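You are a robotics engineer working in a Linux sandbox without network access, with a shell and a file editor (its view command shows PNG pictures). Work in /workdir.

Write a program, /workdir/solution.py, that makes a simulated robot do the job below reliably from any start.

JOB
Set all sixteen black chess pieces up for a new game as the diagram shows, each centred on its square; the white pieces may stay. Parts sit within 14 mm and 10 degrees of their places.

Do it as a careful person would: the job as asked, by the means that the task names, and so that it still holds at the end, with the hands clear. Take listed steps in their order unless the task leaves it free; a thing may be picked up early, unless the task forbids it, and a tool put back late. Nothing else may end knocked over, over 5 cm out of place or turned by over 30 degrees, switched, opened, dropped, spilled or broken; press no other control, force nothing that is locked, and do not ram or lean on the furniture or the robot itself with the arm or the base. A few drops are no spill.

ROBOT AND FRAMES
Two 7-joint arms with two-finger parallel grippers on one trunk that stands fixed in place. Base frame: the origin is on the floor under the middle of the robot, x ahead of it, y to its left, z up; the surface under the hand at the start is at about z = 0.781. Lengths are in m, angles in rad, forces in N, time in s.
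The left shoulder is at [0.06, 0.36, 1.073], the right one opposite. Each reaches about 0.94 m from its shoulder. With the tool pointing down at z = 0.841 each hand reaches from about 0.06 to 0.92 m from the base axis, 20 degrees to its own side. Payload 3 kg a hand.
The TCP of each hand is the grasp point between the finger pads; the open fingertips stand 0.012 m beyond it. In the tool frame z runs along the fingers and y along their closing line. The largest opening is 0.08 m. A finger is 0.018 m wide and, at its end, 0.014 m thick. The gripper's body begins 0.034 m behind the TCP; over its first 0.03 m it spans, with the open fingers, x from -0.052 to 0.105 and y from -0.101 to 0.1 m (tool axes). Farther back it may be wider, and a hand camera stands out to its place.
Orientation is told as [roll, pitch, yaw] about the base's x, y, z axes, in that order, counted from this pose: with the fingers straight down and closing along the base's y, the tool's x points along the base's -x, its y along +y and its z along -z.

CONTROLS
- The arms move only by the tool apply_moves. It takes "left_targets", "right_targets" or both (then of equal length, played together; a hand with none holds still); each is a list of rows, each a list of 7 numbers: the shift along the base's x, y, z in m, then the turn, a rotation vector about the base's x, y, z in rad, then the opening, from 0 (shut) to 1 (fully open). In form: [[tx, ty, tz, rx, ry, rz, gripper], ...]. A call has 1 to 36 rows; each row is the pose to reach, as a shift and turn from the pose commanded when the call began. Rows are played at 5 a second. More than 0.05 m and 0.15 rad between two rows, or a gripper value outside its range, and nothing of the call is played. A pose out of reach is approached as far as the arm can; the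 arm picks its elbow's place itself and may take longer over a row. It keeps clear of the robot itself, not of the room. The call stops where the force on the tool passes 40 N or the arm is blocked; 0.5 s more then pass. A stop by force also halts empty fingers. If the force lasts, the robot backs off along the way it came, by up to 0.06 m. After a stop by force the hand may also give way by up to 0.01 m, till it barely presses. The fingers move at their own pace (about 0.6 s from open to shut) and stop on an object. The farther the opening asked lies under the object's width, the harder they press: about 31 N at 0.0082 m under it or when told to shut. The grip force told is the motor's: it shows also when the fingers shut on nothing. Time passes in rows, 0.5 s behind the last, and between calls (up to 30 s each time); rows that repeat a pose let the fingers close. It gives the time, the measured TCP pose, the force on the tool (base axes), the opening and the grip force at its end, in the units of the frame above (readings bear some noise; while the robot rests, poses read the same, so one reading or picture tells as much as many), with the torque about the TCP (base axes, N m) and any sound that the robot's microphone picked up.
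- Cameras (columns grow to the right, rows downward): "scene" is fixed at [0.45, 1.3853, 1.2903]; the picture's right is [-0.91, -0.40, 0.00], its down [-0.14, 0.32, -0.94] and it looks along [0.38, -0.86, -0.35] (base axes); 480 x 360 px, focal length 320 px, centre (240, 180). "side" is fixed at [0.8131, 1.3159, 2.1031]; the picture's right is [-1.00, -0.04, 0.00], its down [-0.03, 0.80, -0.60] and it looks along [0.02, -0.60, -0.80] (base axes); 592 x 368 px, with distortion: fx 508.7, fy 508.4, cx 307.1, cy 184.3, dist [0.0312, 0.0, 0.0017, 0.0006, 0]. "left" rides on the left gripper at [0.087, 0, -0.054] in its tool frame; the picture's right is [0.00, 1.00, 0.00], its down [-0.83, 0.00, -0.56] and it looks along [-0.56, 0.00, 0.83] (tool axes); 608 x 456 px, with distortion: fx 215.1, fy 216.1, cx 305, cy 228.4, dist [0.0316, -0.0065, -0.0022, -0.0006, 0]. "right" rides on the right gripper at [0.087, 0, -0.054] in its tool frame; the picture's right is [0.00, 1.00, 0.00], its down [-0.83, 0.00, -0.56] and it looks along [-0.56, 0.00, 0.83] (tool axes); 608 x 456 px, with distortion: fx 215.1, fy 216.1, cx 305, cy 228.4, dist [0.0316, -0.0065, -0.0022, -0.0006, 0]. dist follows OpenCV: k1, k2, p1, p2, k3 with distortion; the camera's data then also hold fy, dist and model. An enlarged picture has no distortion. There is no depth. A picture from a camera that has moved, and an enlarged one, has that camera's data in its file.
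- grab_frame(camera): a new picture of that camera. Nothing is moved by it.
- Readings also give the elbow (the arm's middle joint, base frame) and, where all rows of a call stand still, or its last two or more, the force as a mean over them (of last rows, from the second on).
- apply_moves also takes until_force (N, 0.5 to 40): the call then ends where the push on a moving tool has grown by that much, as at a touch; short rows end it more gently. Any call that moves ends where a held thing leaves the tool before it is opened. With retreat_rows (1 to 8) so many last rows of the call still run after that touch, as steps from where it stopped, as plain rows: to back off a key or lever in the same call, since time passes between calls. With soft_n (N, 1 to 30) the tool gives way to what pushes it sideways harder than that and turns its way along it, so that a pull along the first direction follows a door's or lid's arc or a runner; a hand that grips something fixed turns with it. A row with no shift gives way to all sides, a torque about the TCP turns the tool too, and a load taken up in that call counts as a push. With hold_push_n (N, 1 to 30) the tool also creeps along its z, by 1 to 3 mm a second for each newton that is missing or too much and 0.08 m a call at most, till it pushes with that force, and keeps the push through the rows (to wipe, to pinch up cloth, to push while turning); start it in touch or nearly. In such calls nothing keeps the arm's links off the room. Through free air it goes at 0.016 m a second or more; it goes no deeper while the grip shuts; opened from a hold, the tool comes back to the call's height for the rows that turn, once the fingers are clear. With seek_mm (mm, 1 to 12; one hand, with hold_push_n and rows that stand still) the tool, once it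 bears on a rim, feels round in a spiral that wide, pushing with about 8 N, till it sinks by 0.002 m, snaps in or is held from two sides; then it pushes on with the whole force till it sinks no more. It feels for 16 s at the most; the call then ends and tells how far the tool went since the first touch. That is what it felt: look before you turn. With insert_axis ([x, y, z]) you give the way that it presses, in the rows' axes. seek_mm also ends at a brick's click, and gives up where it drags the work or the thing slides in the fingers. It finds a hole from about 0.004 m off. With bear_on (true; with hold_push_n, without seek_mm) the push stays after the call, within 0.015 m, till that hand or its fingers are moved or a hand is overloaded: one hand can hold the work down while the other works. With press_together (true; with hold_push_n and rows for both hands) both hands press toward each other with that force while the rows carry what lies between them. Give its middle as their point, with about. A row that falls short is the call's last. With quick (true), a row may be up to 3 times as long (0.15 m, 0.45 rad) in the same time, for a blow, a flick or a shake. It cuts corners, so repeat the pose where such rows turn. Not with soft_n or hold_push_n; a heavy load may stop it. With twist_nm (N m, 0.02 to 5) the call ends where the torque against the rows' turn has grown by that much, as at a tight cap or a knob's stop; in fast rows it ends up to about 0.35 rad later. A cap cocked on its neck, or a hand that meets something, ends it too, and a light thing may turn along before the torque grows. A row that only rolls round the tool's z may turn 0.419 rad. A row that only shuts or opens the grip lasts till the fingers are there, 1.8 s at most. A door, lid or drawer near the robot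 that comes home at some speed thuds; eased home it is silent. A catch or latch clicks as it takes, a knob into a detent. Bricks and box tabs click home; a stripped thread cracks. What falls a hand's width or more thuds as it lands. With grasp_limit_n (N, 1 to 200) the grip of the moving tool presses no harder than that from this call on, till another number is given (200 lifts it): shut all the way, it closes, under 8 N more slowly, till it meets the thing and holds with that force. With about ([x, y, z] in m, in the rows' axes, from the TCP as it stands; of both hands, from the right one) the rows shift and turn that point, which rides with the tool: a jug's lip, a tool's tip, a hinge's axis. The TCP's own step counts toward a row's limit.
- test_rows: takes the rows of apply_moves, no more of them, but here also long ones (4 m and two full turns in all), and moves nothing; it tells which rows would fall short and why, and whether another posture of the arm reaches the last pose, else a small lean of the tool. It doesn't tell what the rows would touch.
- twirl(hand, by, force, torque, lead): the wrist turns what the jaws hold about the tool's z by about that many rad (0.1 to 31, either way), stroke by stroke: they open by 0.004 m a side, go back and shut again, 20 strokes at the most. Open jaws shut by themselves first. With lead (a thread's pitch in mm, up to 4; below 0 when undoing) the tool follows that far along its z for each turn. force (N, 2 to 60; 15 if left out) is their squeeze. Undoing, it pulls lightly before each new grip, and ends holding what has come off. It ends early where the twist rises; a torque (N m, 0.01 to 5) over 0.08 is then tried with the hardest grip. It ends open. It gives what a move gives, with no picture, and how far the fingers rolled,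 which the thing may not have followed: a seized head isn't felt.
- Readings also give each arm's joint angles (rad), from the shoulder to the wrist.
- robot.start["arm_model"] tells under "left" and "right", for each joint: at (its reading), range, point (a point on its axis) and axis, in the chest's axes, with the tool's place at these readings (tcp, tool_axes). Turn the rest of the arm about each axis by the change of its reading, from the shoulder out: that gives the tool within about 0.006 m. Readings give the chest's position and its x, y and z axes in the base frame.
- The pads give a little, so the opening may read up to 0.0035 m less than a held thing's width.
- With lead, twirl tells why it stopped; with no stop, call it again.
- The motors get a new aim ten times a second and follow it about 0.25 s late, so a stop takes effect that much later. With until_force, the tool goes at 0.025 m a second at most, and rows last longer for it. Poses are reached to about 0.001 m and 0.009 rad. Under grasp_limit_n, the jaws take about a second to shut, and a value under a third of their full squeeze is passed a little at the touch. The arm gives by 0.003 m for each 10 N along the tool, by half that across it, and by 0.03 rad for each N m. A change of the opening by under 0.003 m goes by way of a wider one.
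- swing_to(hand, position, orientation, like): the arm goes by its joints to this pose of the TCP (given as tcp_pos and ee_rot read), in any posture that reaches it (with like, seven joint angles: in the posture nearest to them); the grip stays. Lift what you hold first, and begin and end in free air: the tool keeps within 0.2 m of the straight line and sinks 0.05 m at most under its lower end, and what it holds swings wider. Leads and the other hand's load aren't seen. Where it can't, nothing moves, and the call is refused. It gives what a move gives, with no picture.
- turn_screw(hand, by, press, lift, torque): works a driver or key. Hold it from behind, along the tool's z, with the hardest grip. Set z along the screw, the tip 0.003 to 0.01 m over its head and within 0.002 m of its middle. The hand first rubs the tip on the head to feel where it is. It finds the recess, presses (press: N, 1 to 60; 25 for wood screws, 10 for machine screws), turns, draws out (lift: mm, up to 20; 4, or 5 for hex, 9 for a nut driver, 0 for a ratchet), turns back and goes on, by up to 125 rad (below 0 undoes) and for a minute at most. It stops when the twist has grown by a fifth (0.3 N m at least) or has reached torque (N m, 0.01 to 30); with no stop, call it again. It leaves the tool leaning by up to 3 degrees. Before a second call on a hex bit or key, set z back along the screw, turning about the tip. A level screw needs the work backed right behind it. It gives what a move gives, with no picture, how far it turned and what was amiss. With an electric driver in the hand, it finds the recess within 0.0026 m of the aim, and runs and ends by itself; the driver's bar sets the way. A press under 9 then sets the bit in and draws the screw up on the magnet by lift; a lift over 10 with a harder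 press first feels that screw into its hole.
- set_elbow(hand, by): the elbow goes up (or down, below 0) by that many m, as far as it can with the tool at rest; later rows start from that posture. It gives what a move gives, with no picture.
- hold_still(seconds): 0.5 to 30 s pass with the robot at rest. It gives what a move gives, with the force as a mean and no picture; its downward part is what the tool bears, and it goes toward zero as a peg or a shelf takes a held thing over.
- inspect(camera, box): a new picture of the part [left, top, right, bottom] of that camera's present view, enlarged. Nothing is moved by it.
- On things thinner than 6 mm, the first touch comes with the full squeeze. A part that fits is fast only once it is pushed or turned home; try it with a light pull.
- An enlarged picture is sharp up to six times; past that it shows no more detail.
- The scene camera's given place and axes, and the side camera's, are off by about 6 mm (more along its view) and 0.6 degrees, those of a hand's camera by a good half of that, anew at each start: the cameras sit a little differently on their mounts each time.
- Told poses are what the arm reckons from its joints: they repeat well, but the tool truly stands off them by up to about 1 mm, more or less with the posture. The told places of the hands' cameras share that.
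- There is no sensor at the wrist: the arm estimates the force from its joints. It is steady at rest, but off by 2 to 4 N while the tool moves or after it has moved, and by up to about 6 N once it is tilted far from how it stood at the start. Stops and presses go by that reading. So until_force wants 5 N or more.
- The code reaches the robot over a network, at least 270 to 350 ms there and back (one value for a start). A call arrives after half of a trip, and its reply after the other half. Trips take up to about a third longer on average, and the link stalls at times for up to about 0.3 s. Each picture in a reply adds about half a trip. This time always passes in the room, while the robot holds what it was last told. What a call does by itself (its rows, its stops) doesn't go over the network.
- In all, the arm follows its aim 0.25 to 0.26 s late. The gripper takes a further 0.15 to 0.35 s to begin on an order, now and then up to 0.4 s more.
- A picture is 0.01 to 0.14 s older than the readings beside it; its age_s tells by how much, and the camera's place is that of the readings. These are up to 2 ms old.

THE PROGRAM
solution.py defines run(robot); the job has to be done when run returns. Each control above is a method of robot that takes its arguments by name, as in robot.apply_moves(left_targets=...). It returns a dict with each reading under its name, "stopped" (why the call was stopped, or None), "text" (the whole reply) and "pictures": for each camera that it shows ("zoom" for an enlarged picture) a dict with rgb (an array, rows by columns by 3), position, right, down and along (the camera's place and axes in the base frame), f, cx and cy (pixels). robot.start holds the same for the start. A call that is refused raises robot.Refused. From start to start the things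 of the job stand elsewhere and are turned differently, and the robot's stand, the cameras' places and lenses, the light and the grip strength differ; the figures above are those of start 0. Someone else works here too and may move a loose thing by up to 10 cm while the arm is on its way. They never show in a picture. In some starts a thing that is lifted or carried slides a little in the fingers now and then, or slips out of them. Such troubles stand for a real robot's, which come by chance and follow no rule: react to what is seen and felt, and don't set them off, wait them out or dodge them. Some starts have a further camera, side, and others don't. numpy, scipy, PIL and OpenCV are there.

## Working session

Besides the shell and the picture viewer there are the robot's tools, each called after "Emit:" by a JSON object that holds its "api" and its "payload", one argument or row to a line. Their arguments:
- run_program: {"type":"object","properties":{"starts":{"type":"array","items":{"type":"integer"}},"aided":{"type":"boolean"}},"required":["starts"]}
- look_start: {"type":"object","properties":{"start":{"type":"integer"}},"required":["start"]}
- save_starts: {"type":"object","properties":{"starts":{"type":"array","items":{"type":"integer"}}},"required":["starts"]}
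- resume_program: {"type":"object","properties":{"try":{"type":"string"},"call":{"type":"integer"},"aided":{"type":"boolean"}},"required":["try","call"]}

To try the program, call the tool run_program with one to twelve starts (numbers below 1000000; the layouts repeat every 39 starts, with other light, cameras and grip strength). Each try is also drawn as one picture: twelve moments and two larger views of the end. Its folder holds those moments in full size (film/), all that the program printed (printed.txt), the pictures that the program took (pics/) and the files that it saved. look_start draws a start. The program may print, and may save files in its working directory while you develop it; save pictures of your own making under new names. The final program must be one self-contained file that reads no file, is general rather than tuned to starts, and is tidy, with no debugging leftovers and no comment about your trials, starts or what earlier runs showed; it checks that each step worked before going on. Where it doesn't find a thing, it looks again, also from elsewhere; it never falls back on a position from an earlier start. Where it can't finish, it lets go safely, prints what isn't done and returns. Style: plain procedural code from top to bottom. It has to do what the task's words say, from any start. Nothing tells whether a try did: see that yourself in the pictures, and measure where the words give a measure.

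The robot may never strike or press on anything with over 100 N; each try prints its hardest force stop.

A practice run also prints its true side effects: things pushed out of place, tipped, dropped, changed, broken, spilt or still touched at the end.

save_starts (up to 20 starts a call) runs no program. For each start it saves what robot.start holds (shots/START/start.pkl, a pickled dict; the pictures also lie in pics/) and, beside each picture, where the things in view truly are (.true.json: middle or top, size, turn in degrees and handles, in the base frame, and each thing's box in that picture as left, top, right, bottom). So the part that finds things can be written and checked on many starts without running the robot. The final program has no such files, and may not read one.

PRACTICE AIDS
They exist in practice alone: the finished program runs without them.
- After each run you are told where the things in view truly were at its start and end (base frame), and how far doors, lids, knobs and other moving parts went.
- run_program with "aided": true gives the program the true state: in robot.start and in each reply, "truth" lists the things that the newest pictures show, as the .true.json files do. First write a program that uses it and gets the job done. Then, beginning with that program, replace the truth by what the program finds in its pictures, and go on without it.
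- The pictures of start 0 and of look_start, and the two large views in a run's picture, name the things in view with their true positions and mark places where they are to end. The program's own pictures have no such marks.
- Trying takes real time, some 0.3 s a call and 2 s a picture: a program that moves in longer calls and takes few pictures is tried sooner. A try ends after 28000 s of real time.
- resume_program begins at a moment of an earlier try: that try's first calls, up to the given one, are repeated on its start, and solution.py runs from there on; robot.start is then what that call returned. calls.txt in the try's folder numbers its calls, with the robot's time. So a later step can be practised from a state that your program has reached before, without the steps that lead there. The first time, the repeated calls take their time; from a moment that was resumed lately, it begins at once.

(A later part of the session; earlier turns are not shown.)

```bash
cd /workdir; cat src/a_base.py src/f_plan.py
```

```text
import functools
import itertools
from collections import Counter

import cv2
import numpy as np
from scipy.optimize import least_squares, linear_sum_assignment
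from scipy.spatial import cKDTree
from scipy.spatial.transform import Rotation

PITCH = 0.054
HOLE_STEP = 0.01965
BOARD_HALF = 4 * PITCH
BOARD_STEP = 0.010
PLATE_HALF = 0.2945
PLATE_Z = 0.781
SCREW_PLACE = 0.282
TABLE_DROP = 0.041
# Areas in the board's frame, as the lowest and highest x, then y.
FREE_TABLE = (-0.52, 0.13, -0.39, 0.33)
SEARCH_AREAS = {"black": (-PLATE_HALF, PLATE_HALF) * 2, "white": (-PLATE_HALF, 0.165, -PLATE_HALF, PLATE_HALF),
                "fallen": FREE_TABLE}

HANDS = ("right", "left")
SIDE = {"right": -1.0, "left": 1.0}
TOOL_DOWN = np.diag([-1.0, 1.0, -1.0])
MAX_GAP = 0.08
SHOULDER = np.array([0.06, 0.36, 1.073])
UPPER_ARM, FOREARM, FOREARM_BEND = 0.3266, 0.3928, 0.212
WRIST_OFFSET, FLANGE_LENGTH = 0.088, 0.207
UP = np.array([0.0, 0.0, 1.0])

CELL, MAP_CORNER, MAP_SIZE = 0.002, (0.15, -0.6), (520, 600)
MARGINS = (0.004, 0.007, 0.010)
CARRY_LIFT = 0.018
MAX_MISS, MAX_TILT, MAX_TURN = 0.007, np.radians(10), np.radians(7)
YAWS = np.radians(np.arange(-255, 256, 15))
LEANS = (0, 10, -10, 20, -20, 28, -28, 35, -35, 42, -42, -50)
LYING_LEANS = (0, 12, -12, 25, -25, 35, 42, 48)
TRANSIT_HEIGHT = 0.15
WIDE_BOX = [90, 0, 518, 321]
# Poses of the left hand (x, y, z, yaw, lean), the survey's from the board's middle; the right hand mirrors them.
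PARKED = (0.60, 0.63, 0.99, 0.0, 0.0)
SURVEY = ((-0.31, 0.10, 0.19, -0.2, 0.3), (-0.21, 0.0, 0.21, 0.6, 0.1),
          (-0.18, 0.11, 0.26, 0.0, 0.17), (-0.08, 0.24, 0.23, -1.15, 0.1))
SEARCH = ((-0.05, 0.05, 0.24, -0.5, 0.0), (-0.13, 0.33, 0.17, 0.0, 0.0),
          (-0.41, 0.19, 0.16, -0.3, 0.0), (-0.33, 0.08, 0.17, 0.0, -0.2))
SURVEY_SHIFTS = ((0.0, 0.0, 0.0), (-0.02, 0.04, 0.02), (0.01, -0.04, -0.01))
LOOKOUTS = ((0.52, 0.22, 1.12, 0.0, 0.3), (0.62, 0.30, 1.10, -0.4, 0.2))
MAX_IDLE_ROUNDS = 8


def turn(axis, angle):
    return Rotation.from_rotvec(np.asarray(axis, float) * angle).as_matrix()


def wrapped(angle):
    return (angle + np.pi) % (2 * np.pi) - np.pi


def tool_axes(yaw, lean):
    """Tool axes for a heading; a positive lean swings the fingers out along that heading."""
    yaw, lean = np.broadcast_arrays(yaw, lean)
    cy, sy, cl, sl = np.cos(yaw), np.sin(yaw), np.cos(lean), np.sin(lean)
    return np.stack([-cl * cy, -sy, sl * cy, -cl * sy, cy, sl * sy, -sl, 0 * sl, -cl], -1).reshape(*yaw.shape, 3, 3)


def hand_boxes(gap):
    """The hand as boxes in the tool frame, each given by its low and its high corner."""
    g = 500 * gap
    boxes = [[-20, -102, -64, 20, 102, -34], [-32, -106, -125, 32, 104, -64],
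             [-53, -18, -85, -26, 18, -46], [73, -14, -84, 111, 14, -49],
             [28, -6, -100, 75, 6, -70], [-46, -46, -260, 46, 46, -105],
             [-9, g, -6, 9, g + 15, 12], [-10, g + 5, -15, 10, g + 21, -6], [-11, g + 9, -34, 11, g + 27, -15],
             [-9, -g - 15, -6, 9, -g, 12], [-10, -g - 21, -15, 10, -g - 5, -6], [-11, -g - 27, -34, 11, -g - 9, -15]]
    return np.array(boxes, float).reshape(-1, 2, 3) / 1000


def box_corners(box):
    return np.array(list(itertools.product(*box.T)))


def tool_pose(job, hand):
    reading = job["reading"]
    axes = Rotation.from_euler("xyz", reading[hand + "_ee_rot"]).as_matrix() @ TOOL_DOWN
    return np.array(reading[hand + "_tcp_pos"], float), axes


def finger_gap(job, hand):
    return job["reading"][hand + "_finger_gap"]


def camera_of(view, mount):
    """Place and axes (rows: right, down, along) of a view's camera, corrected for its mount."""
    return view["position"] + mount[:3] @ view["axes"], turn(mount[3:], -1.0) @ view["axes"]


def project(view, points, camera=None):
    """Pixels and depths of points given in the base frame."""
    place, axes = camera or view["camera"]
    local = (points - place) @ axes.T
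    depth = np.maximum(local[..., 2], 1e-3)
    x, y = local[..., 0] / depth, local[..., 1] / depth
    if view["dist"] is not None:
        k1, k2, p1, p2, k3 = view["dist"]
        r2 = np.minimum(x * x + y * y, 4.0)
        scale = 1 + r2 * (k1 + r2 * (k2 + r2 * k3))
        x, y = (x * scale + 2 * p1 * x * y + p2 * (r2 + 2 * x * x),
                y * scale + 2 * p2 * x * y + p1 * (r2 + 2 * y * y))
    return np.stack([view["fx"] * x + view["cx"], view["fy"] * y + view["cy"]], -1), depth


def make_view(job, hand, picture):
    """A hand camera's picture with its geometry and the mask of what the hand leaves free."""
    view = {"hand": hand, "rgb": np.asarray(picture["rgb"]), "position": np.array(picture["position"], float),
            "axes": np.array([picture["right"], picture["down"], picture["along"]], float),
            "fx": picture["f"], "fy": picture.get("fy", picture["f"]),
            "cx": picture["cx"], "cy": picture["cy"], "dist": picture.get("dist")}
    view["camera"] = camera_of(view, job["mount"][hand])
    view["tool"] = place, axes = tool_pose(job, hand)
    hidden = np.zeros(view["rgb"].shape[:2], np.uint8)
    boxes = hand_boxes(finger_gap(job, hand))
    for box in boxes[[0, 6, 7, 8, 9, 10, 11]]:
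        grown = box + np.array([[-0.004], [0.004]])
        pixels, _ = project(view, place + box_corners(grown) @ axes.T)
        cv2.fillConvexPoly(hidden, cv2.convexHull(np.clip(pixels, -9000, 9000).astype(np.int32)), 1)
    view["free"] = hidden == 0
    return view


def sample(image, pixels, outside=0.0):
    pixels = pixels.astype(np.float32)
    return cv2.remap(image, pixels[..., 0], pixels[..., 1], cv2.INTER_LINEAR,
                     borderMode=cv2.BORDER_CONSTANT, borderValue=outside)


def log_brightness(view):
    return np.log(view["rgb"].astype(np.float32).mean(2) + 5)


def to_base(board, local):
    """Base-frame points from points in the board's frame (origin: middle of its top)."""
    return np.asarray(local, float) @ turn(UP, board[3]).T + board[:3]


def to_board(board, points):
    return (np.asarray(points, float) - board[:3]) @ turn(UP, board[3])


def find_plate(views):
    """Coarse pose of the pale square plate under the board, and the contrast along its edges."""
    cell, reach = 0.003, 130
    xs, ys = np.arange(0.2, 1.45, cell), np.arange(-0.75, 0.75, cell)
    ground = np.stack([*np.meshgrid(xs, ys, indexing="ij"), np.full((len(xs), len(ys)), PLATE_Z)], -1)
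    images = [np.where(view["free"], log_brightness(view), np.nan).astype(np.float32) for view in views]
    slopes = []
    for normal in 0.004 * np.eye(3)[:2]:
        steps = np.array([sample(image, project(view, ground + normal)[0], np.nan)
                          - sample(image, project(view, ground - normal)[0], np.nan)
                          for view, image in zip(views, images)])
        seen = np.maximum(np.isfinite(steps).sum(0), 1)
        slopes.append((np.nansum(np.clip(steps, -0.5, 0.5), 0) / seen).astype(np.float32))
    best = (0.0, None)
    for yaw in np.radians(np.arange(-15, 15.1, 1.0)):
        axes, score = turn(UP, yaw).T, 0.0
        for k in (0, 1):
            kernel = np.zeros((2 * reach + 1, 2 * reach + 1), np.float32)
            for sign in (1, -1):
                edge = PLATE_HALF * (sign * axes[k] + np.linspace(-1, 1, 200)[:, None] * axes[1 - k])
                np.add.at(kernel, tuple(np.round(edge[:, :2] / cell).astype(int).T + reach), -sign / 800)
            score = score + cv2.filter2D(slopes[k], -1, kernel, borderType=cv2.BORDER_CONSTANT)
        i, j = np.unravel_index(np.argmax(score), score.shape)
        if score[i, j] > best[0]:
            best = (float(score[i, j]), np.array([xs[i], ys[j], PLATE_Z + BOARD_STEP, yaw]))
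    return best


def look_up(image, x, y):
    """Values of a height map at base-frame places."""
    u, v = (np.reshape((a - low) / CELL, (-1, np.shape(a)[-1] if np.ndim(a) else 1)).astype(np.float32)
            for a, low in ((y, MAP_CORNER[1]), (x, MAP_CORNER[0])))
    return cv2.remap(image, u, v, cv2.INTER_NEAREST, borderMode=cv2.BORDER_REPLICATE).reshape(np.shape(x))


def disc(radius):
    return cv2.getStructuringElement(cv2.MORPH_ELLIPSE, (2 * round(radius / CELL) + 1,) * 2)


def bare_ground(board):
    """Height map of the board, the plate and the table, raised where other things stand about."""
    cells = np.stack([*np.mgrid[:MAP_SIZE[0], :MAP_SIZE[1]], np.zeros(MAP_SIZE)], -1) * CELL + (*MAP_CORNER, 0)
    x, y, _ = np.moveaxis(to_board(board, cells), -1, 0)
    on_screw = np.hypot(np.minimum(np.abs(x), np.abs(x + SCREW_PLACE)), np.abs(y) - SCREW_PLACE) < 0.0065
    zones = [(x > PLATE_HALF - 0.02, 0.4), ((x > 0.135) & (np.abs(y) > PLATE_HALF - 0.005), 0.11), (x > 0.168, 0.09),
             (y > PLATE_HALF + 0.055, 0.045), (y > PLATE_HALF + 0.02, 0.025),
             (on_screw, 0.003 - BOARD_STEP), (on_label(x, y), 0.001 - BOARD_STEP)]
    ground = np.select([zone for zone, _ in zones], [board[2] + rise for _, rise in zones], surface_z(board, cells))
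    return cv2.dilate(ground.astype(np.float32), disc(0.002))


def terrain_of(job, pieces):
    """Height maps of the ground with some pieces, grown by each of the margins, and a wide one for the wrist."""
    tops = np.zeros(MAP_SIZE, np.float32)
    for piece in pieces:
        points = piece_points(piece)
        cells = np.round((points[:, :2] - MAP_CORNER) / CELL).astype(int)
        np.maximum.at(tops, tuple(np.clip(cells, 0, np.array(MAP_SIZE) - 1).T), points[:, 2])
    maps = [np.maximum(job["ground"], cv2.dilate(tops, disc(margin)) + np.float32(margin)) for margin in MARGINS]
    return {"maps": maps, "wide": cv2.dilate(maps[0], np.ones((65, 65), np.uint8))}


def others(job, piece):
    return [other for other in job["pieces"] if other is not piece]


def underside(points):
    """The lowest and outermost of the points over each cell of a coarse grid."""
    points = points[np.argsort(points[:, 2] - 0.3 * np.hypot(points[:, 0], points[:, 1]))]
    cells = np.round(points[:, :2] / 0.005) @ (1000, 1)
    return points[np.unique(cells, return_index=True)[1]].astype(np.float32)


@functools.lru_cache(None)
def hand_underside(gap_mm, lean_degrees):
    """Underside of the hand about its TCP at a heading of zero; all but the fingers get some slack."""
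    parts = []
    for index, box in enumerate(hand_boxes(gap_mm / 1000)):
        ticks = [np.linspace(low, high, int((high - low) / 0.004) + 2) for low, high in box.T]
        points = np.stack(np.meshgrid(*ticks), -1).reshape(-1, 3) @ tool_axes(0, np.radians(lean_degrees)).T
        parts.append(points - 0.004 * UP * (index < 6))
    points = underside(np.vstack(parts))
    return points[points[:, 2] < 0.12]


def outline(gap, lean, load=None):
    """Underside of the hand, and of a piece that is given in the tool's frame."""
    points = hand_underside(round(1000 * gap), round(np.degrees(lean)))
    if load is None:
        return points
    return np.vstack([points, underside(piece_points(load) @ tool_axes(0, lean).T)])


def needed_height(image, points, poses):
    """For each pose, the lowest TCP height at which the points stay above a height map."""
    x, y, _, yaw, _ = poses.astype(np.float32).T[..., None]
    cos, sin = np.cos(yaw), np.sin(yaw)
    heights = look_up(image, x + cos * points[:, 0] - sin * points[:, 1], y + sin * points[:, 0] + cos * points[:, 1])
    return (heights - points[:, 2]).max(1)


def pose_costs(hand, poses, points, terrain):
    """Cost of coming straight down into poses: the arm's strain, and how close the hand gets to things."""
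    costs = strain(hand, poses, terrain) + strain(hand, poses + (0, 0, 0.09, 0, 0), terrain)
    usable = np.isfinite(costs)
    if usable.any():
        for image, penalty in zip(terrain["maps"], (np.inf, 2.5, 1.0)):
            blocked = needed_height(image, points, poses[usable]) > poses[usable, 2] + 0.0005
            costs[usable] += np.where(blocked, penalty, 0)
    return costs + (poses[:, 4] / 0.6) ** 2


def in_frame(piece, place, axes):
    """The piece as seen from a frame, such as the tool's."""
    return dict(piece, foot=(piece["foot"] - place) @ axes, axes=axes.T @ piece["axes"])


def from_frame(load, place, axes):
    return dict(load, foot=place + axes @ load["foot"], axes=axes @ load["axes"])


def frame_of(pose):
    return pose[:3], tool_axes(pose[3], pose[4])


def azimuth(vector):
    return np.arctan2(vector[1], vector[0])


def grip_span(load, reach=0.0):
    """From where to where along the closing line a piece in the tool's frame lies between the pads, or near them."""
    x, y, z = piece_points(load).T
    between = y[(np.abs(x) < 0.009 + reach) & (z < 0.012 + reach) & (z > -0.008 - 4 * reach)]
    return np.array([between.min(), between.max()] if len(between) else [0.0, 0.0])


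def opening_for(piece, pose):
    slack = (0.020 if is_lying(piece) else 0.014) + 0.008 * (clue_for(piece) == "fallen")
    return 2 * np.abs(grip_span(in_frame(piece, *frame_of(pose)), 0.003)).max() + slack


def standing_grips(piece):
    """Groups of poses that take a standing piece by its head; those of a group hold it alike."""
    place = piece["foot"] + GRIP_HEIGHT[piece["kind"]][0] * piece["axes"][:, 2]
    groups = [YAWS]
    if piece["kind"] == "knight" or not is_upright(piece):
        heading = azimuth(piece["axes"][:, 0 if piece["kind"] == "knight" else 2])
        groups = heading + np.pi * np.array([[-2, 0, 2], [-1, 1, 3]])
    return [np.array([(*place, yaw, lean) for yaw in yaws]) for yaws in groups for lean in np.radians(LEANS)]


def lying_grips(job, piece):
    """Groups of poses that take a lying piece by its head or its base, with the hand just clear of the ground."""
    groups = []
    heading = azimuth(piece["axes"][:, 2])
    choices = [(GRIP_HEIGHT[piece["kind"]][1], lean) for lean in LYING_LEANS] + [(0.004, lean) for lean in LEANS[:5]]
    for (along, lean), flip in itertools.product(choices, (0, 1)):
        place = piece["foot"] + along * piece["axes"][:, 2]
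        poses = np.array([(*place, heading + (2 * k + flip) * np.pi, np.radians(lean) * (2 * flip - 1))
                          for k in (-1, 0, 1)])
        poses[:, :3] += grip_span(in_frame(piece, *frame_of(poses[0]))).mean() * frame_of(poses[0])[1][:, 1]
        points = np.vstack([outline(opening_for(piece, poses[0]) - shut, poses[0, 4]) for shut in (0.0, 0.02)])
        poses[:, 2] = max(place[2], needed_height(job["ground"], points, poses[:1])[0] + 0.0015)
        sideways, _, depth = (place - poses[0, :3]) @ frame_of(poses[0])[1]
        if abs(sideways) < 0.0075 and depth < 0.009:
            groups.append(poses)
    return groups


def ways_to_take(job, piece, terrain):
    """The groups of grips that either hand can reach, with their costs and the opening, the cheapest first."""
    ways = []
    for poses in lying_grips(job, piece) if is_lying(piece) else standing_grips(piece):
        opening = opening_for(piece, poses[0])
        for hand in HANDS:
            costs = pose_costs(hand, poses, outline(opening, poses[0, 4]), terrain) + setbacks(job, hand, poses)
            costs += 0.15 * np.abs(poses[:, 3] - hand_pose(job, hand)[3]) + 0.5 * (hand != job["working"])
            if np.isfinite(costs.min()):
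                ways.append({"hand": hand, "poses": poses, "costs": costs, "opening": opening})
    return sorted(ways, key=lambda way: way["costs"].min())


def setbacks(job, hand, poses):
    """Extra cost of poses near those that have already gone wrong."""
    costs = np.zeros(len(poses))
    for other_hand, pose in job["failures"]:
        costs += 3.0 * (other_hand == hand) * (np.abs(poses - pose) < (0.015, 0.015, 0.03, 0.4, 0.12)).all(1)
    return costs


def resting_poses(board, load, spot, yaws, lean):
    """Poses that rest a held piece on the ground, with its foot (or, if it lies, its middle) at a spot."""
    level = from_frame(load, np.zeros(3), tool_axes(0, lean))
    anchor = piece_middle(level) if is_lying(level) else level["foot"]
    x = spot[0] - np.cos(yaws) * anchor[0] + np.sin(yaws) * anchor[1]
    y = spot[1] - np.sin(yaws) * anchor[0] - np.cos(yaws) * anchor[1]
    z = surface_z(board, spot) - piece_points(level, "points")[:, 2].min() + 0.0003
    return np.stack(np.broadcast_arrays(x, y, z, yaws, lean), -1)


def upright_lean(load):
    """The lean of the tool at which a held piece stands straight."""
    return np.arctan2(-load["axes"][0, 2], -load["axes"][2, 2])


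def best_move(job, piece, ways, spot, terrain, goal):
    """Cheapest way to bring a piece to a spot, to "stand", to stand "square" (a knight facing left) or to "lie"."""
    best = None
    for way in ways:
        if best and way["costs"].min() > best["cost"]:
            break
        hand, takes = way["hand"], way["poses"]
        load = in_frame(piece, *frame_of(takes[0]))
        leans = [(takes[0, 4], 0.0)]
        if goal != "lie" and not is_upright(piece):
            upright = upright_lean(load)
            leans = [(upright - np.sign(upright) * short, 4 * short) for short in (0.0, 0.12, 0.22)]
        yaws = YAWS
        level = tool_axes(0, leans[0][0]) @ load["axes"]
        if goal == "lie":
            yaws = job["board"][3] + np.radians([-495, -225, -135, 135, 225, 495]) - azimuth(level[:, 2])
        elif goal == "square" and piece["kind"] == "knight":
            yaws = job["board"][3] + np.pi / 2 - azimuth(level[:, 0]) + 2 * np.pi * np.arange(-1, 2)
        for lean, extra in leans:
            if abs(lean) > 1.2:
                continue
            puts = resting_poses(job["board"], load, spot, yaws, lean)
            costs = pose_costs(hand, puts, outline(way["opening"], lean, load), terrain) + setbacks(job, hand, puts)
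            costs = way["costs"][:, None] + costs + extra + 0.3 * np.abs(takes[:, 3:4] - puts[:, 3])
            i, j = np.unravel_index(np.argmin(costs), costs.shape)
            if costs[i, j] < (best["cost"] if best else np.inf):
                best = {"cost": costs[i, j], "piece": piece, "hand": hand, "take": takes[i], "put": puts[j],
                        "opening": way["opening"], "spot": spot, "goal": goal}
    return dearer(best, 6 * miss(piece, spot) * is_lying(piece))


def outcome(move):
    """The piece as a move leaves it."""
    piece = from_frame(in_frame(move["piece"], *frame_of(move["take"])), *frame_of(move["put"]))
    if move["goal"] == "lie":
        return piece
    return make_piece(piece["kind"], piece["colour"], move["spot"], spin=azimuth(piece["axes"][:, 0]))


def carry_route(hand, start, end, gap, load, terrain):
    """The poses of a route between two poses that keeps a held piece low and goes round other pieces."""
    shares = np.linspace(0, 1, 49)
    sideways = unit(np.cross(UP, end[:3] - start[:3]))
    detours = np.array(list(itertools.product(np.arange(-5, 6) * 0.022, repeat=2)))
    bends = np.array([np.interp(shares, (0, 0.25, 0.75, 1), (0, *detour, 0)) for detour in detours])
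    routes = np.repeat((start + shares[:, None] * (end - start))[None], len(detours), 0)
    routes[..., :3] += bends[..., None] * sideways
    heights = np.full(len(routes), max(start[2], end[2]))
    for stage in np.array_split(np.arange(len(shares)), 1 + int(abs(end[4] - start[4]) / 0.12)):
        points = outline(gap, routes[0, stage, 4].mean(), load)
        needed = needed_height(terrain["maps"][-1], points, routes[:, stage].reshape(-1, 5))
        heights = np.maximum(heights, needed.reshape(len(routes), -1).max(1))
    routes[..., 2] = heights[:, None] + CARRY_LIFT
    lengths = np.linalg.norm(np.diff(routes[..., :2], axis=1), axis=2).sum(1)
    strains = np.minimum(strain(hand, routes, terrain), 40).max(1)
    costs = 40 * (heights - max(start[2], end[2])) + 4 * lengths + strains / 2
    best = np.argmin(costs)
    return routes[best, [0, 12, 36, 48]], costs[best]


def squares(board):
    """The kind of piece and the place for each square of the first two ranks; the A file is on the robot's left."""
    return [(kind, to_base(board, ((rank - 3.5) * PITCH, (3.5 - file) * PITCH, 0)))
            for rank, kinds in enumerate((BACK_RANK, ["pawn"] * 8)) for file, kind in enumerate(kinds)]


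def miss(piece, place):
    return np.linalg.norm(piece["foot"][:2] - place[:2])


def sits_well(job, piece, square):
    """Whether a piece stands straight on the middle of a square, and a knight faces left."""
    facing = abs(wrapped(azimuth(piece["axes"][:, 0]) - job["board"][3] - np.pi / 2))
    return (miss(piece, square) < MAX_MISS and tilt_of(piece) < MAX_TILT
            and (piece["kind"] != "knight" or facing < MAX_TURN))


def black_pieces(job):
    return [piece for piece in job["pieces"] if piece["colour"] == "black"]


def unplaced(job):
    """Each black piece that isn't yet standing on a square of its kind, with the square that it is to go to."""
    pieces, targets = black_pieces(job), squares(job["board"])
    costs = np.array([[1e3 if piece["kind"] != kind else miss(piece, place) ** 2 - (miss(piece, place) < 0.02)
                       for kind, place in targets] for piece in pieces]).reshape(len(pieces), len(targets))
    pairs = [(pieces[i], targets[j][1]) for i, j in zip(*linear_sum_assignment(costs))]
    return [(piece, place) for piece, place in pairs if not sits_well(job, piece, place)]


def has_room(job, piece, spot):
    """Whether a piece could stand at a spot without touching another."""
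    return all(np.linalg.norm(piece_points(other, "points")[:, :2] - spot[:2], axis=1).min()
               > SHAPES[piece["kind"]]["radius"] + 0.007 for other in others(job, piece))


def spare_spots(job, piece, square, taken=()):
    """Free places on the front margin and the near ranks where a piece can wait, the handiest first."""
    xs = (-0.255, *((np.arange(4) - 3.5) * PITCH))
    spots = to_base(job["board"], [(x, y, 0) for x in xs for y in (np.arange(6) - 2.5) * PITCH])
    spots[:, 2] = surface_z(job["board"], spots)
    spots = [spot for spot in spots if has_room(job, piece, spot) and miss(piece, spot) > 0.03
             and all(np.linalg.norm(spot - place) > 0.045 for place in (square, *taken))]
    return sorted(spots, key=lambda spot: miss(piece, spot) + 1.5 * np.linalg.norm(spot - square))


def cheapest(moves, count):
    """The cheapest of the first few moves that are possible."""
    return min(itertools.islice(filter(None, moves), count), key=lambda move: move["cost"], default=None)


def dearer(move, extra):
    return move and dict(move, cost=move["cost"] + extra)


def onward(job, move, terrain, spots, goal):
    """The move, with the cost of a second one that takes the piece on to one of the spots; None if there is none."""
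    if move is None:
        return None
    piece = outcome(move)
    ways = ways_to_take(job, piece, terrain)
    second = cheapest((best_move(job, piece, ways, spot, terrain, goal) for spot in spots), 6)
    return second and dearer(move, second["cost"])


def raising_move(job, piece, square):
    """A move that stands a lying piece up, or else lays it where it can be stood up."""
    terrain = terrain_of(job, others(job, piece))
    ways = ways_to_take(job, piece, terrain)
    spots = spare_spots(job, piece, square)
    if piece["kind"] != "knight" and has_room(job, piece, square):
        spots.insert(0, square)
    direct = cheapest((dearer(best_move(job, piece, ways, spot, terrain, "stand"), 1.5 * (spot is not square))
                       for spot in spots), 16)
    if direct and direct["cost"] < 9:
        return direct
    laying = (best_move(job, piece, ways, spot, terrain, "lie") for spot in spots)
    indirect = cheapest((onward(job, move, terrain, spots, "stand") for move in laying), 8)
    return cheapest([direct, dearer(indirect, 3.0)], 2)


def in_the_way(job, piece, move):
    """Whether a piece stands where the hand takes or puts another."""
    image = terrain_of(job, [piece])["maps"][0]
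    load = in_frame(move["piece"], *frame_of(move["take"]))
    return any(needed_height(image, outline(move["opening"], pose[4], held), pose[None])[0] > pose[2] + 0.0005
               for pose, held in ((move["take"], None), (move["put"], load)))


def clearing_move(job, piece, square):
    """A move that takes a standing black piece out of the way of raising a lying one."""
    standing = [other for other in black_pieces(job) if is_upright(other)]
    fixed = [other for other in job["pieces"] if not any(other is one for one in standing)]
    plan = raising_move(dict(job, pieces=fixed), piece, square)
    for blocker in [other for other in standing if plan and in_the_way(job, other, plan)]:
        terrain = terrain_of(job, others(job, blocker))
        ways = ways_to_take(job, blocker, terrain)
        goals = [(place, "square") for other, place in unplaced(job)
                 if other is blocker and has_room(job, other, place)]
        goals += [(spot, "stand") for spot in spare_spots(job, blocker, blocker["foot"])]
        for spot, goal in goals:
            move = best_move(job, blocker, ways, spot, terrain, goal)
            if move and not in_the_way(job, outcome(move), plan):
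                job["set aside"].append(spot)
                return move
    return None


def placing_move(job, todo):
    """The easiest move of a standing piece to its square; the back rank is filled first where that can be done."""
    options = []
    for piece, square in todo:
        if has_room(job, piece, square):
            terrain = terrain_of(job, others(job, piece))
            move = best_move(job, piece, ways_to_take(job, piece, terrain), square, terrain, "square")
            if move:
                options.append((dearer(move, 2.0 * (piece["kind"] == "pawn")), terrain))
    moves = []
    for move, terrain in sorted(options, key=lambda option: option[0]["cost"])[:6]:
        load = in_frame(move["piece"], *frame_of(move["take"]))
        _, effort = carry_route(move["hand"], move["take"], move["put"], move["opening"], load, terrain)
        moves.append(dearer(move, effort))
    return cheapest(moves, 6)


def waiting_move(job, todo):
    """A move of a standing piece to a spare spot, to free a square or to get a better grip from there."""
    wanted = [square for _, square in todo]
    for piece, square in sorted(todo, key=lambda pair: min(miss(pair[0], place) for place in wanted)):
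        terrain = terrain_of(job, others(job, piece))
        ways = ways_to_take(job, piece, terrain)
        spots = spare_spots(job, piece, square, wanted)
        moves = (best_move(job, piece, ways, spot, terrain, "stand") for spot in spots)
        if has_room(job, piece, square):
            moves = (onward(job, move, terrain, [square], "square") for move in moves)
        move = cheapest(moves, 4)
        if move:
            return move
    return None


def move_among(job, todo):
    """The next thing to do for some pieces; lying ones come first, while there is most room."""
    for plan, (piece, square) in itertools.product((raising_move, clearing_move), todo):
        move = not is_upright(piece) and plan(job, piece, square)
        if move:
            return move
    standing = [(piece, square) for piece, square in todo if is_upright(piece)]
    return placing_move(job, standing) or waiting_move(job, standing)


def next_move(job):
    """The next thing to do; pieces that keep giving trouble, and those set aside for them, wait for the others."""
    todo = unplaced(job)
    easy = [(piece, square) for piece, square in todo
            if sum(miss(piece, pose) < 0.06 for _, pose in job["failures"]) < 3
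            and all(miss(piece, spot) > 0.015 for spot in job["set aside"])]
    return move_among(job, easy) or len(easy) < len(todo) and move_among(job, todo)
```

```bash
cd /workdir; cat src/g_act.py
```

```text
def command(job, name, **arguments):
    """Give the robot an order and keep its readings; tells whether it was carried out to its end."""
    try:
        job["reading"] = getattr(job["robot"], name)(**arguments)
    except job["robot"].Refused as refusal:
        print(f"{name} was refused: {refusal}")
        return False
    return not job["reading"]["stopped"]


def arrived(job, hand, pose, tolerance):
    error = hand_pose(job, hand) - pose
    return np.linalg.norm(error[:3]) < tolerance and np.linalg.norm(error[3:]) < 6 * tolerance


def travel(job, hand, poses, gap, steps=0.04, **options):
    """Go straight from pose to pose, by so many metres a row; tells whether the hand got there unstopped."""
    path, last = [], hand_pose(job, hand)
    for pose, step in zip(poses, np.broadcast_to(steps, len(poses))):
        change = pose - last
        count = int(max(1, np.ceil(np.linalg.norm(change[:3]) / step), np.ceil(np.linalg.norm(change[3:]) / 0.12)))
        path += [last + change * share for share in np.arange(1, count + 1) / count] + [pose]
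        last = pose
    del path[-1]
    while path:
        start = hand_pose(job, hand)
        place, axes = tool_pose(job, hand)
        part = list(itertools.takewhile(lambda pose: np.abs(pose - start)[3:].sum() < 1.7, path[:36])) or path[:1]
        path = path[len(part):]
        rows = [[*(pose[:3] - place), *Rotation.from_matrix(frame_of(pose)[1] @ axes.T).as_rotvec(), gap / MAX_GAP]
                for pose in part]
        if not command(job, "apply_moves", **{hand + "_targets": np.array(rows).tolist()}, **options):
            return False
        if not arrived(job, hand, part[-1], 0.015):
            return False
    return True


def set_gap(job, hand, gap):
    return command(job, "apply_moves", **{hand + "_targets": [[0, 0, 0, 0, 0, 0, gap / MAX_GAP]]})


def at_height(pose, z):
    return np.array([pose[0], pose[1], z, pose[3], pose[4]])


def transit(job, hand, goal, gap):
    """Go to a pose above the pieces, changing the lean where on the way the arm finds that easiest."""
    start = hand_pose(job, hand)
    safe = job["board"][2] + TRANSIT_HEIGHT
    first, last = at_height(start, max(start[2], safe)), at_height(goal, max(goal[2], safe))
    middles = [np.append(first[:4] + share * (last[:4] - first[:4]), lean)
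               for share in (0.5, 0.0, 1.0) for lean in ((first[4] + last[4]) / 2, first[4], last[4], 0.0)]
    terrain = {"wide": job["ground"]}
    worst = [np.minimum(strain(hand, np.vstack([np.linspace(first, middle, 12), np.linspace(middle, last, 12)]),
                               terrain), 40).max() for middle in middles]
    best = int(np.argmin(np.array(worst) + 0.5 * (np.arange(len(worst)) > 0)))
    poses = [first] * bool(first[2] > start[2] + 0.002) + [middles[best]] * (best > 0) + [last]
    return travel(job, hand, poses + [goal] * bool(last[2] > goal[2]), gap)


def within_reach(job, hand, poses):
    """The first of some poses that the arm takes with ease, drawn back toward its shoulder if need be."""
    heading = bearing(hand, poses[0])
    options = np.array([pose - back * np.array([np.cos(heading), np.sin(heading), 0, 0, 0])
                        for pose in poses for back in (0.0, 0.02, 0.04, 0.06)])
    raised = np.array([at_height(pose, max(pose[2], job["board"][2] + TRANSIT_HEIGHT)) for pose in options])
    strains = np.maximum(*(strain(hand, these, {"wide": job["ground"]}) for these in (options, raised)))
    return options[np.argmin(np.minimum(strains, 40) + 0.7 * np.arange(len(options)))]


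def mirrored(pose, hand):
    return np.array(pose) * (1, SIDE[hand], 1, SIDE[hand], 1)


def park(job, hand):
    """Bring a hand to rest beside the board; tells whether it is there."""
    pose = mirrored(PARKED, hand)
    return arrived(job, hand, pose, 0.02) or any(transit(job, hand, pose, 0.04) for _ in range(2))


def straighten(job, hand):
    """If the shoulder or the wrist has flipped or the elbow has sunk, swing back to the arm's first posture."""
    joints = job["reading"][hand + "_joint angles"]
    if abs(joints[0]) < 1.5 and abs(joints[4]) < 2.0 and job["reading"][hand + "_elbow"][2] > SHOULDER[2] + 0.08:
        return
    if park(job, hand):
        command(job, "swing_to", hand=hand, position=job["reading"][hand + "_tcp_pos"],
                orientation=job["reading"][hand + "_ee_rot"], like=job["robot"].start[hand + "_joint angles"])


def get_ready(job, hand):
    """Park the other hand and put this one's arm in order; tells whether the way is free."""
    job["working"] = hand
    free = all(park(job, other) for other in HANDS if other != hand)
    straighten(job, hand)
    return free


def adopt_board(job, views):
    """Take the board's rough pose from some views; tells whether they show it."""
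    contrast, board = find_plate(views) if views else (0.0, None)
    if contrast > 0.15:
        job["board"], job["ground"] = board, bare_ground(board)
    return contrast > 0.15


def find_board(job):
    """Find the board in the first pictures, or else in new ones from other places; tells whether it was found."""
    if adopt_board(job, [make_view(job, hand, job["robot"].start["pictures"][hand]) for hand in HANDS]):
        return True
    for pose in LOOKOUTS:
        views = []
        for hand in HANDS:
            travel(job, hand, [mirrored(pose, hand)], MAX_GAP)
            views.append(make_view(job, hand, job["robot"].grab_frame(camera=hand)["pictures"][hand]))
        if adopt_board(job, views):
            return True
    return False


def take_view(job, hand):
    return make_view(job, hand, job["robot"].inspect(camera=hand, box=WIDE_BOX)["pictures"]["zoom"])


def look(job, hand):
    view = take_view(job, hand)
    add_evidence(view, job["board"])
    return view


def tour(job, poses):
    """Views by both hands from poses about the board, which shift a little after each round that got nowhere."""
    views = []
    shift = np.array([*SURVEY_SHIFTS[job["idle"] % len(SURVEY_SHIFTS)], 0, 0])
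    for hand in sorted(HANDS, key=lambda hand: hand != job["working"]):
        if not get_ready(job, hand):
            continue
        command(job, "set_elbow", hand=hand, by=0.15)
        for pose in poses:
            pose = mirrored(pose + shift, hand)
            pose = np.array([*to_base(job["board"], pose[:3]), pose[3] + job["board"][3], pose[4]])
            transit(job, hand, within_reach(job, hand, [pose]), MAX_GAP)
            views.append(take_view(job, hand))
    return views


def survey(job):
    """Find all pieces afresh, from further places if some are missing; none if the board isn't seen well."""
    views, job["pieces"] = [], []
    for poses in (SURVEY, SEARCH):
        views += tour(job, poses)
        if not (views and calibrate(job, views)):
            adopt_board(job, views)
            return
        for view in views:
            add_evidence(view, job["board"])
        black = find_black_pieces(views, job["board"])
        if len(black) == len(FULL_SET):
            break
    black += find_fallen_pieces(views, job["board"], black)
    job["pieces"] = black + [piece for piece, _ in find_pieces(views, job["board"], "white", black, standing_fits)]
    job["ground"] = bare_ground(job["board"])


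def hover_pose(job, pose, gap):
    """The pose straight above, with all of the hand higher than the tallest piece."""
    return at_height(pose, job["board"][2] + SHAPES["king"]["height"] + 0.012 - outline(gap, pose[4])[:, 2].min())


def viewing_pose(job, hand, pose, gap):
    """A pose above another from which the hand's camera sees what is below it."""
    leans = (np.clip(pose[4], *np.radians([-20, 20])), pose[4])
    return within_reach(job, hand, [hover_pose(job, np.append(pose[:4], lean), gap) for lean in leans])


def confirm(job, hand, piece):
    """Bring a piece's pose up to date from a close look; tells whether all in that view is as it should be."""
    view = look(job, hand)
    maps = unexplained([view], others(job, piece), clue_for(piece))
    if is_lying(piece):
        seen, _ = refine_lying([view], maps, job["board"], piece, (0.003, 0.0015, 0.0007, 0.0003))
    else:
        seen, _ = refine([view], maps, piece, (0, 1))
    if purity([view], maps, seen) < 0.2 or miss(seen, piece["foot"]) > 0.015:
        return False
    piece.update(seen)
    return job["idle"] > 0 or stray_area(view, job["pieces"]) < 150


def follow(take, before, piece):
    """A grip planned for a piece's earlier pose, moved along to its present one."""
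    axis = 2 if is_lying(piece) else 0
    swing = wrapped(azimuth(piece["axes"][:, axis]) - azimuth(before["axes"][:, axis]))
    place = piece["foot"] + turn(UP, swing) @ (take[:3] - before["foot"])
    return np.array([place[0], place[1], take[2], take[3] + swing, take[4]])


def let_go(job, hand, gap):
    """Open the fingers where they are and rise clear of the pieces; tells whether that was done."""
    opened = any(set_gap(job, hand, gap) for _ in range(2))
    pose = hand_pose(job, hand)
    return opened and travel(job, hand, [at_height(pose, max(pose[2], hover_pose(job, pose, gap)[2]))], gap, 0.025)


def pick_up(job, move, take):
    """Come down over the piece and grip it; gives the piece in the tool's frame, or None."""
    hand, opening = move["hand"], move["opening"]
    approach = [hover_pose(job, take, opening), at_height(take, take[2] + 0.01), take]
    if not travel(job, hand, approach, opening, (0.03, 0.02, 0.005)) or not arrived(job, hand, take, 0.004):
        return None
    load = in_frame(move["piece"], *tool_pose(job, hand))
    span = grip_span(load)
    load["foot"][1] -= span.mean()
    gripped = set_gap(job, hand, 0.0) and abs(finger_gap(job, hand) + 0.001 - np.ptp(span)) < 0.3 * np.ptp(span)
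    return load if gripped else None


def is_holding(job, hand):
    return finger_gap(job, hand) > 0.0015


def carry(job, move, load, end):
    """Carry the held piece to a pose and lower it till it touches; tells whether it got there in the fingers."""
    hand, terrain = move["hand"], terrain_of(job, others(job, move["piece"]))
    route, _ = carry_route(hand, hand_pose(job, hand), end, move["opening"], load, terrain)
    above = at_height(end, min(route[-1, 2], end[2] + 0.025))
    if not travel(job, hand, [*route, above], 0.0, (0.02, 0.025, 0.025, 0.025, 0.02)):
        return False
    return travel(job, hand, [end], 0.0, 0.004, until_force=9) or is_holding(job, hand)


def carry_out(job, move):
    """Do one move, checking each step; tells whether the known places of the pieces still hold."""
    hand, piece, opening = move["hand"], move["piece"], move["opening"]
    before = dict(piece)
    if not (get_ready(job, hand) and transit(job, hand, viewing_pose(job, hand, move["take"], opening), opening)
            and confirm(job, hand, piece)):
        job["failures"].append((hand, move["take"]))
        return False
    take = follow(move["take"], before, piece)
    if np.linalg.norm(take[:3] - move["take"][:3]) > 0.004 or abs(take[3] - move["take"][3]) > 0.2:
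        return True
    load = pick_up(job, move, take)
    if load is None:
        job["failures"].append((hand, move["take"]))
        let_go(job, hand, opening)
        return False
    put = resting_poses(job["board"], load, move["spot"], move["put"][3], move["put"][4])
    if not carry(job, move, load, put):
        if is_holding(job, hand):
            job["failures"] += [(hand, move["take"]), (hand, move["put"])]
            carry(job, move, load, take)
        let_go(job, hand, opening)
        return False
    piece.update(outcome(dict(move, take=take, put=put)))
    if not let_go(job, hand, opening):
        return False
    if abs(put[4]) > 0.4 and not travel(job, hand, [viewing_pose(job, hand, put, opening)], opening):
        return False
    return confirm(job, hand, piece)


def left_to_do(job):
    """In words, what keeps the job from being done, as far as the pieces are known."""
    missing = len(FULL_SET) - len(black_pieces(job))
    return ([f"{missing} of the black pieces could not be found"] * (missing > 0)
            + [f"a {piece['colour']} {piece['kind']} is not set on its place" for piece, _ in unplaced(job)])


def set_up_pieces(job):
    """Survey and move pieces by turns, till a survey shows the job done or several rounds in a row get nowhere."""
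    most_placed = -1
    while True:
        survey(job)
        placed = len(black_pieces(job)) - len(unplaced(job))
        job["idle"] = 0 if placed > most_placed else job["idle"] + 1
        most_placed = max(most_placed, placed)
        if placed == len(FULL_SET) or job["idle"] > MAX_IDLE_ROUNDS:
            return
        for _ in range(len(unplaced(job)) + 6):
            move = next_move(job)
            if not move or not carry_out(job, move):
                break


def run(robot):
    job = {"robot": robot, "reading": robot.start, "mount": {hand: np.zeros(6) for hand in HANDS},
           "pieces": [], "failures": [], "set aside": [], "working": "right", "idle": 0}
    if not find_board(job):
        print("Not done: the board could not be found, so no piece was moved.")
        return
    set_up_pieces(job)
    undone = left_to_do(job) + [f"the {hand} hand is not parked" for hand in HANDS if not park(job, hand)]
    print("Not done: " + "; ".join(undone) + "." if undone else "All sixteen black pieces stand on their squares.")
```

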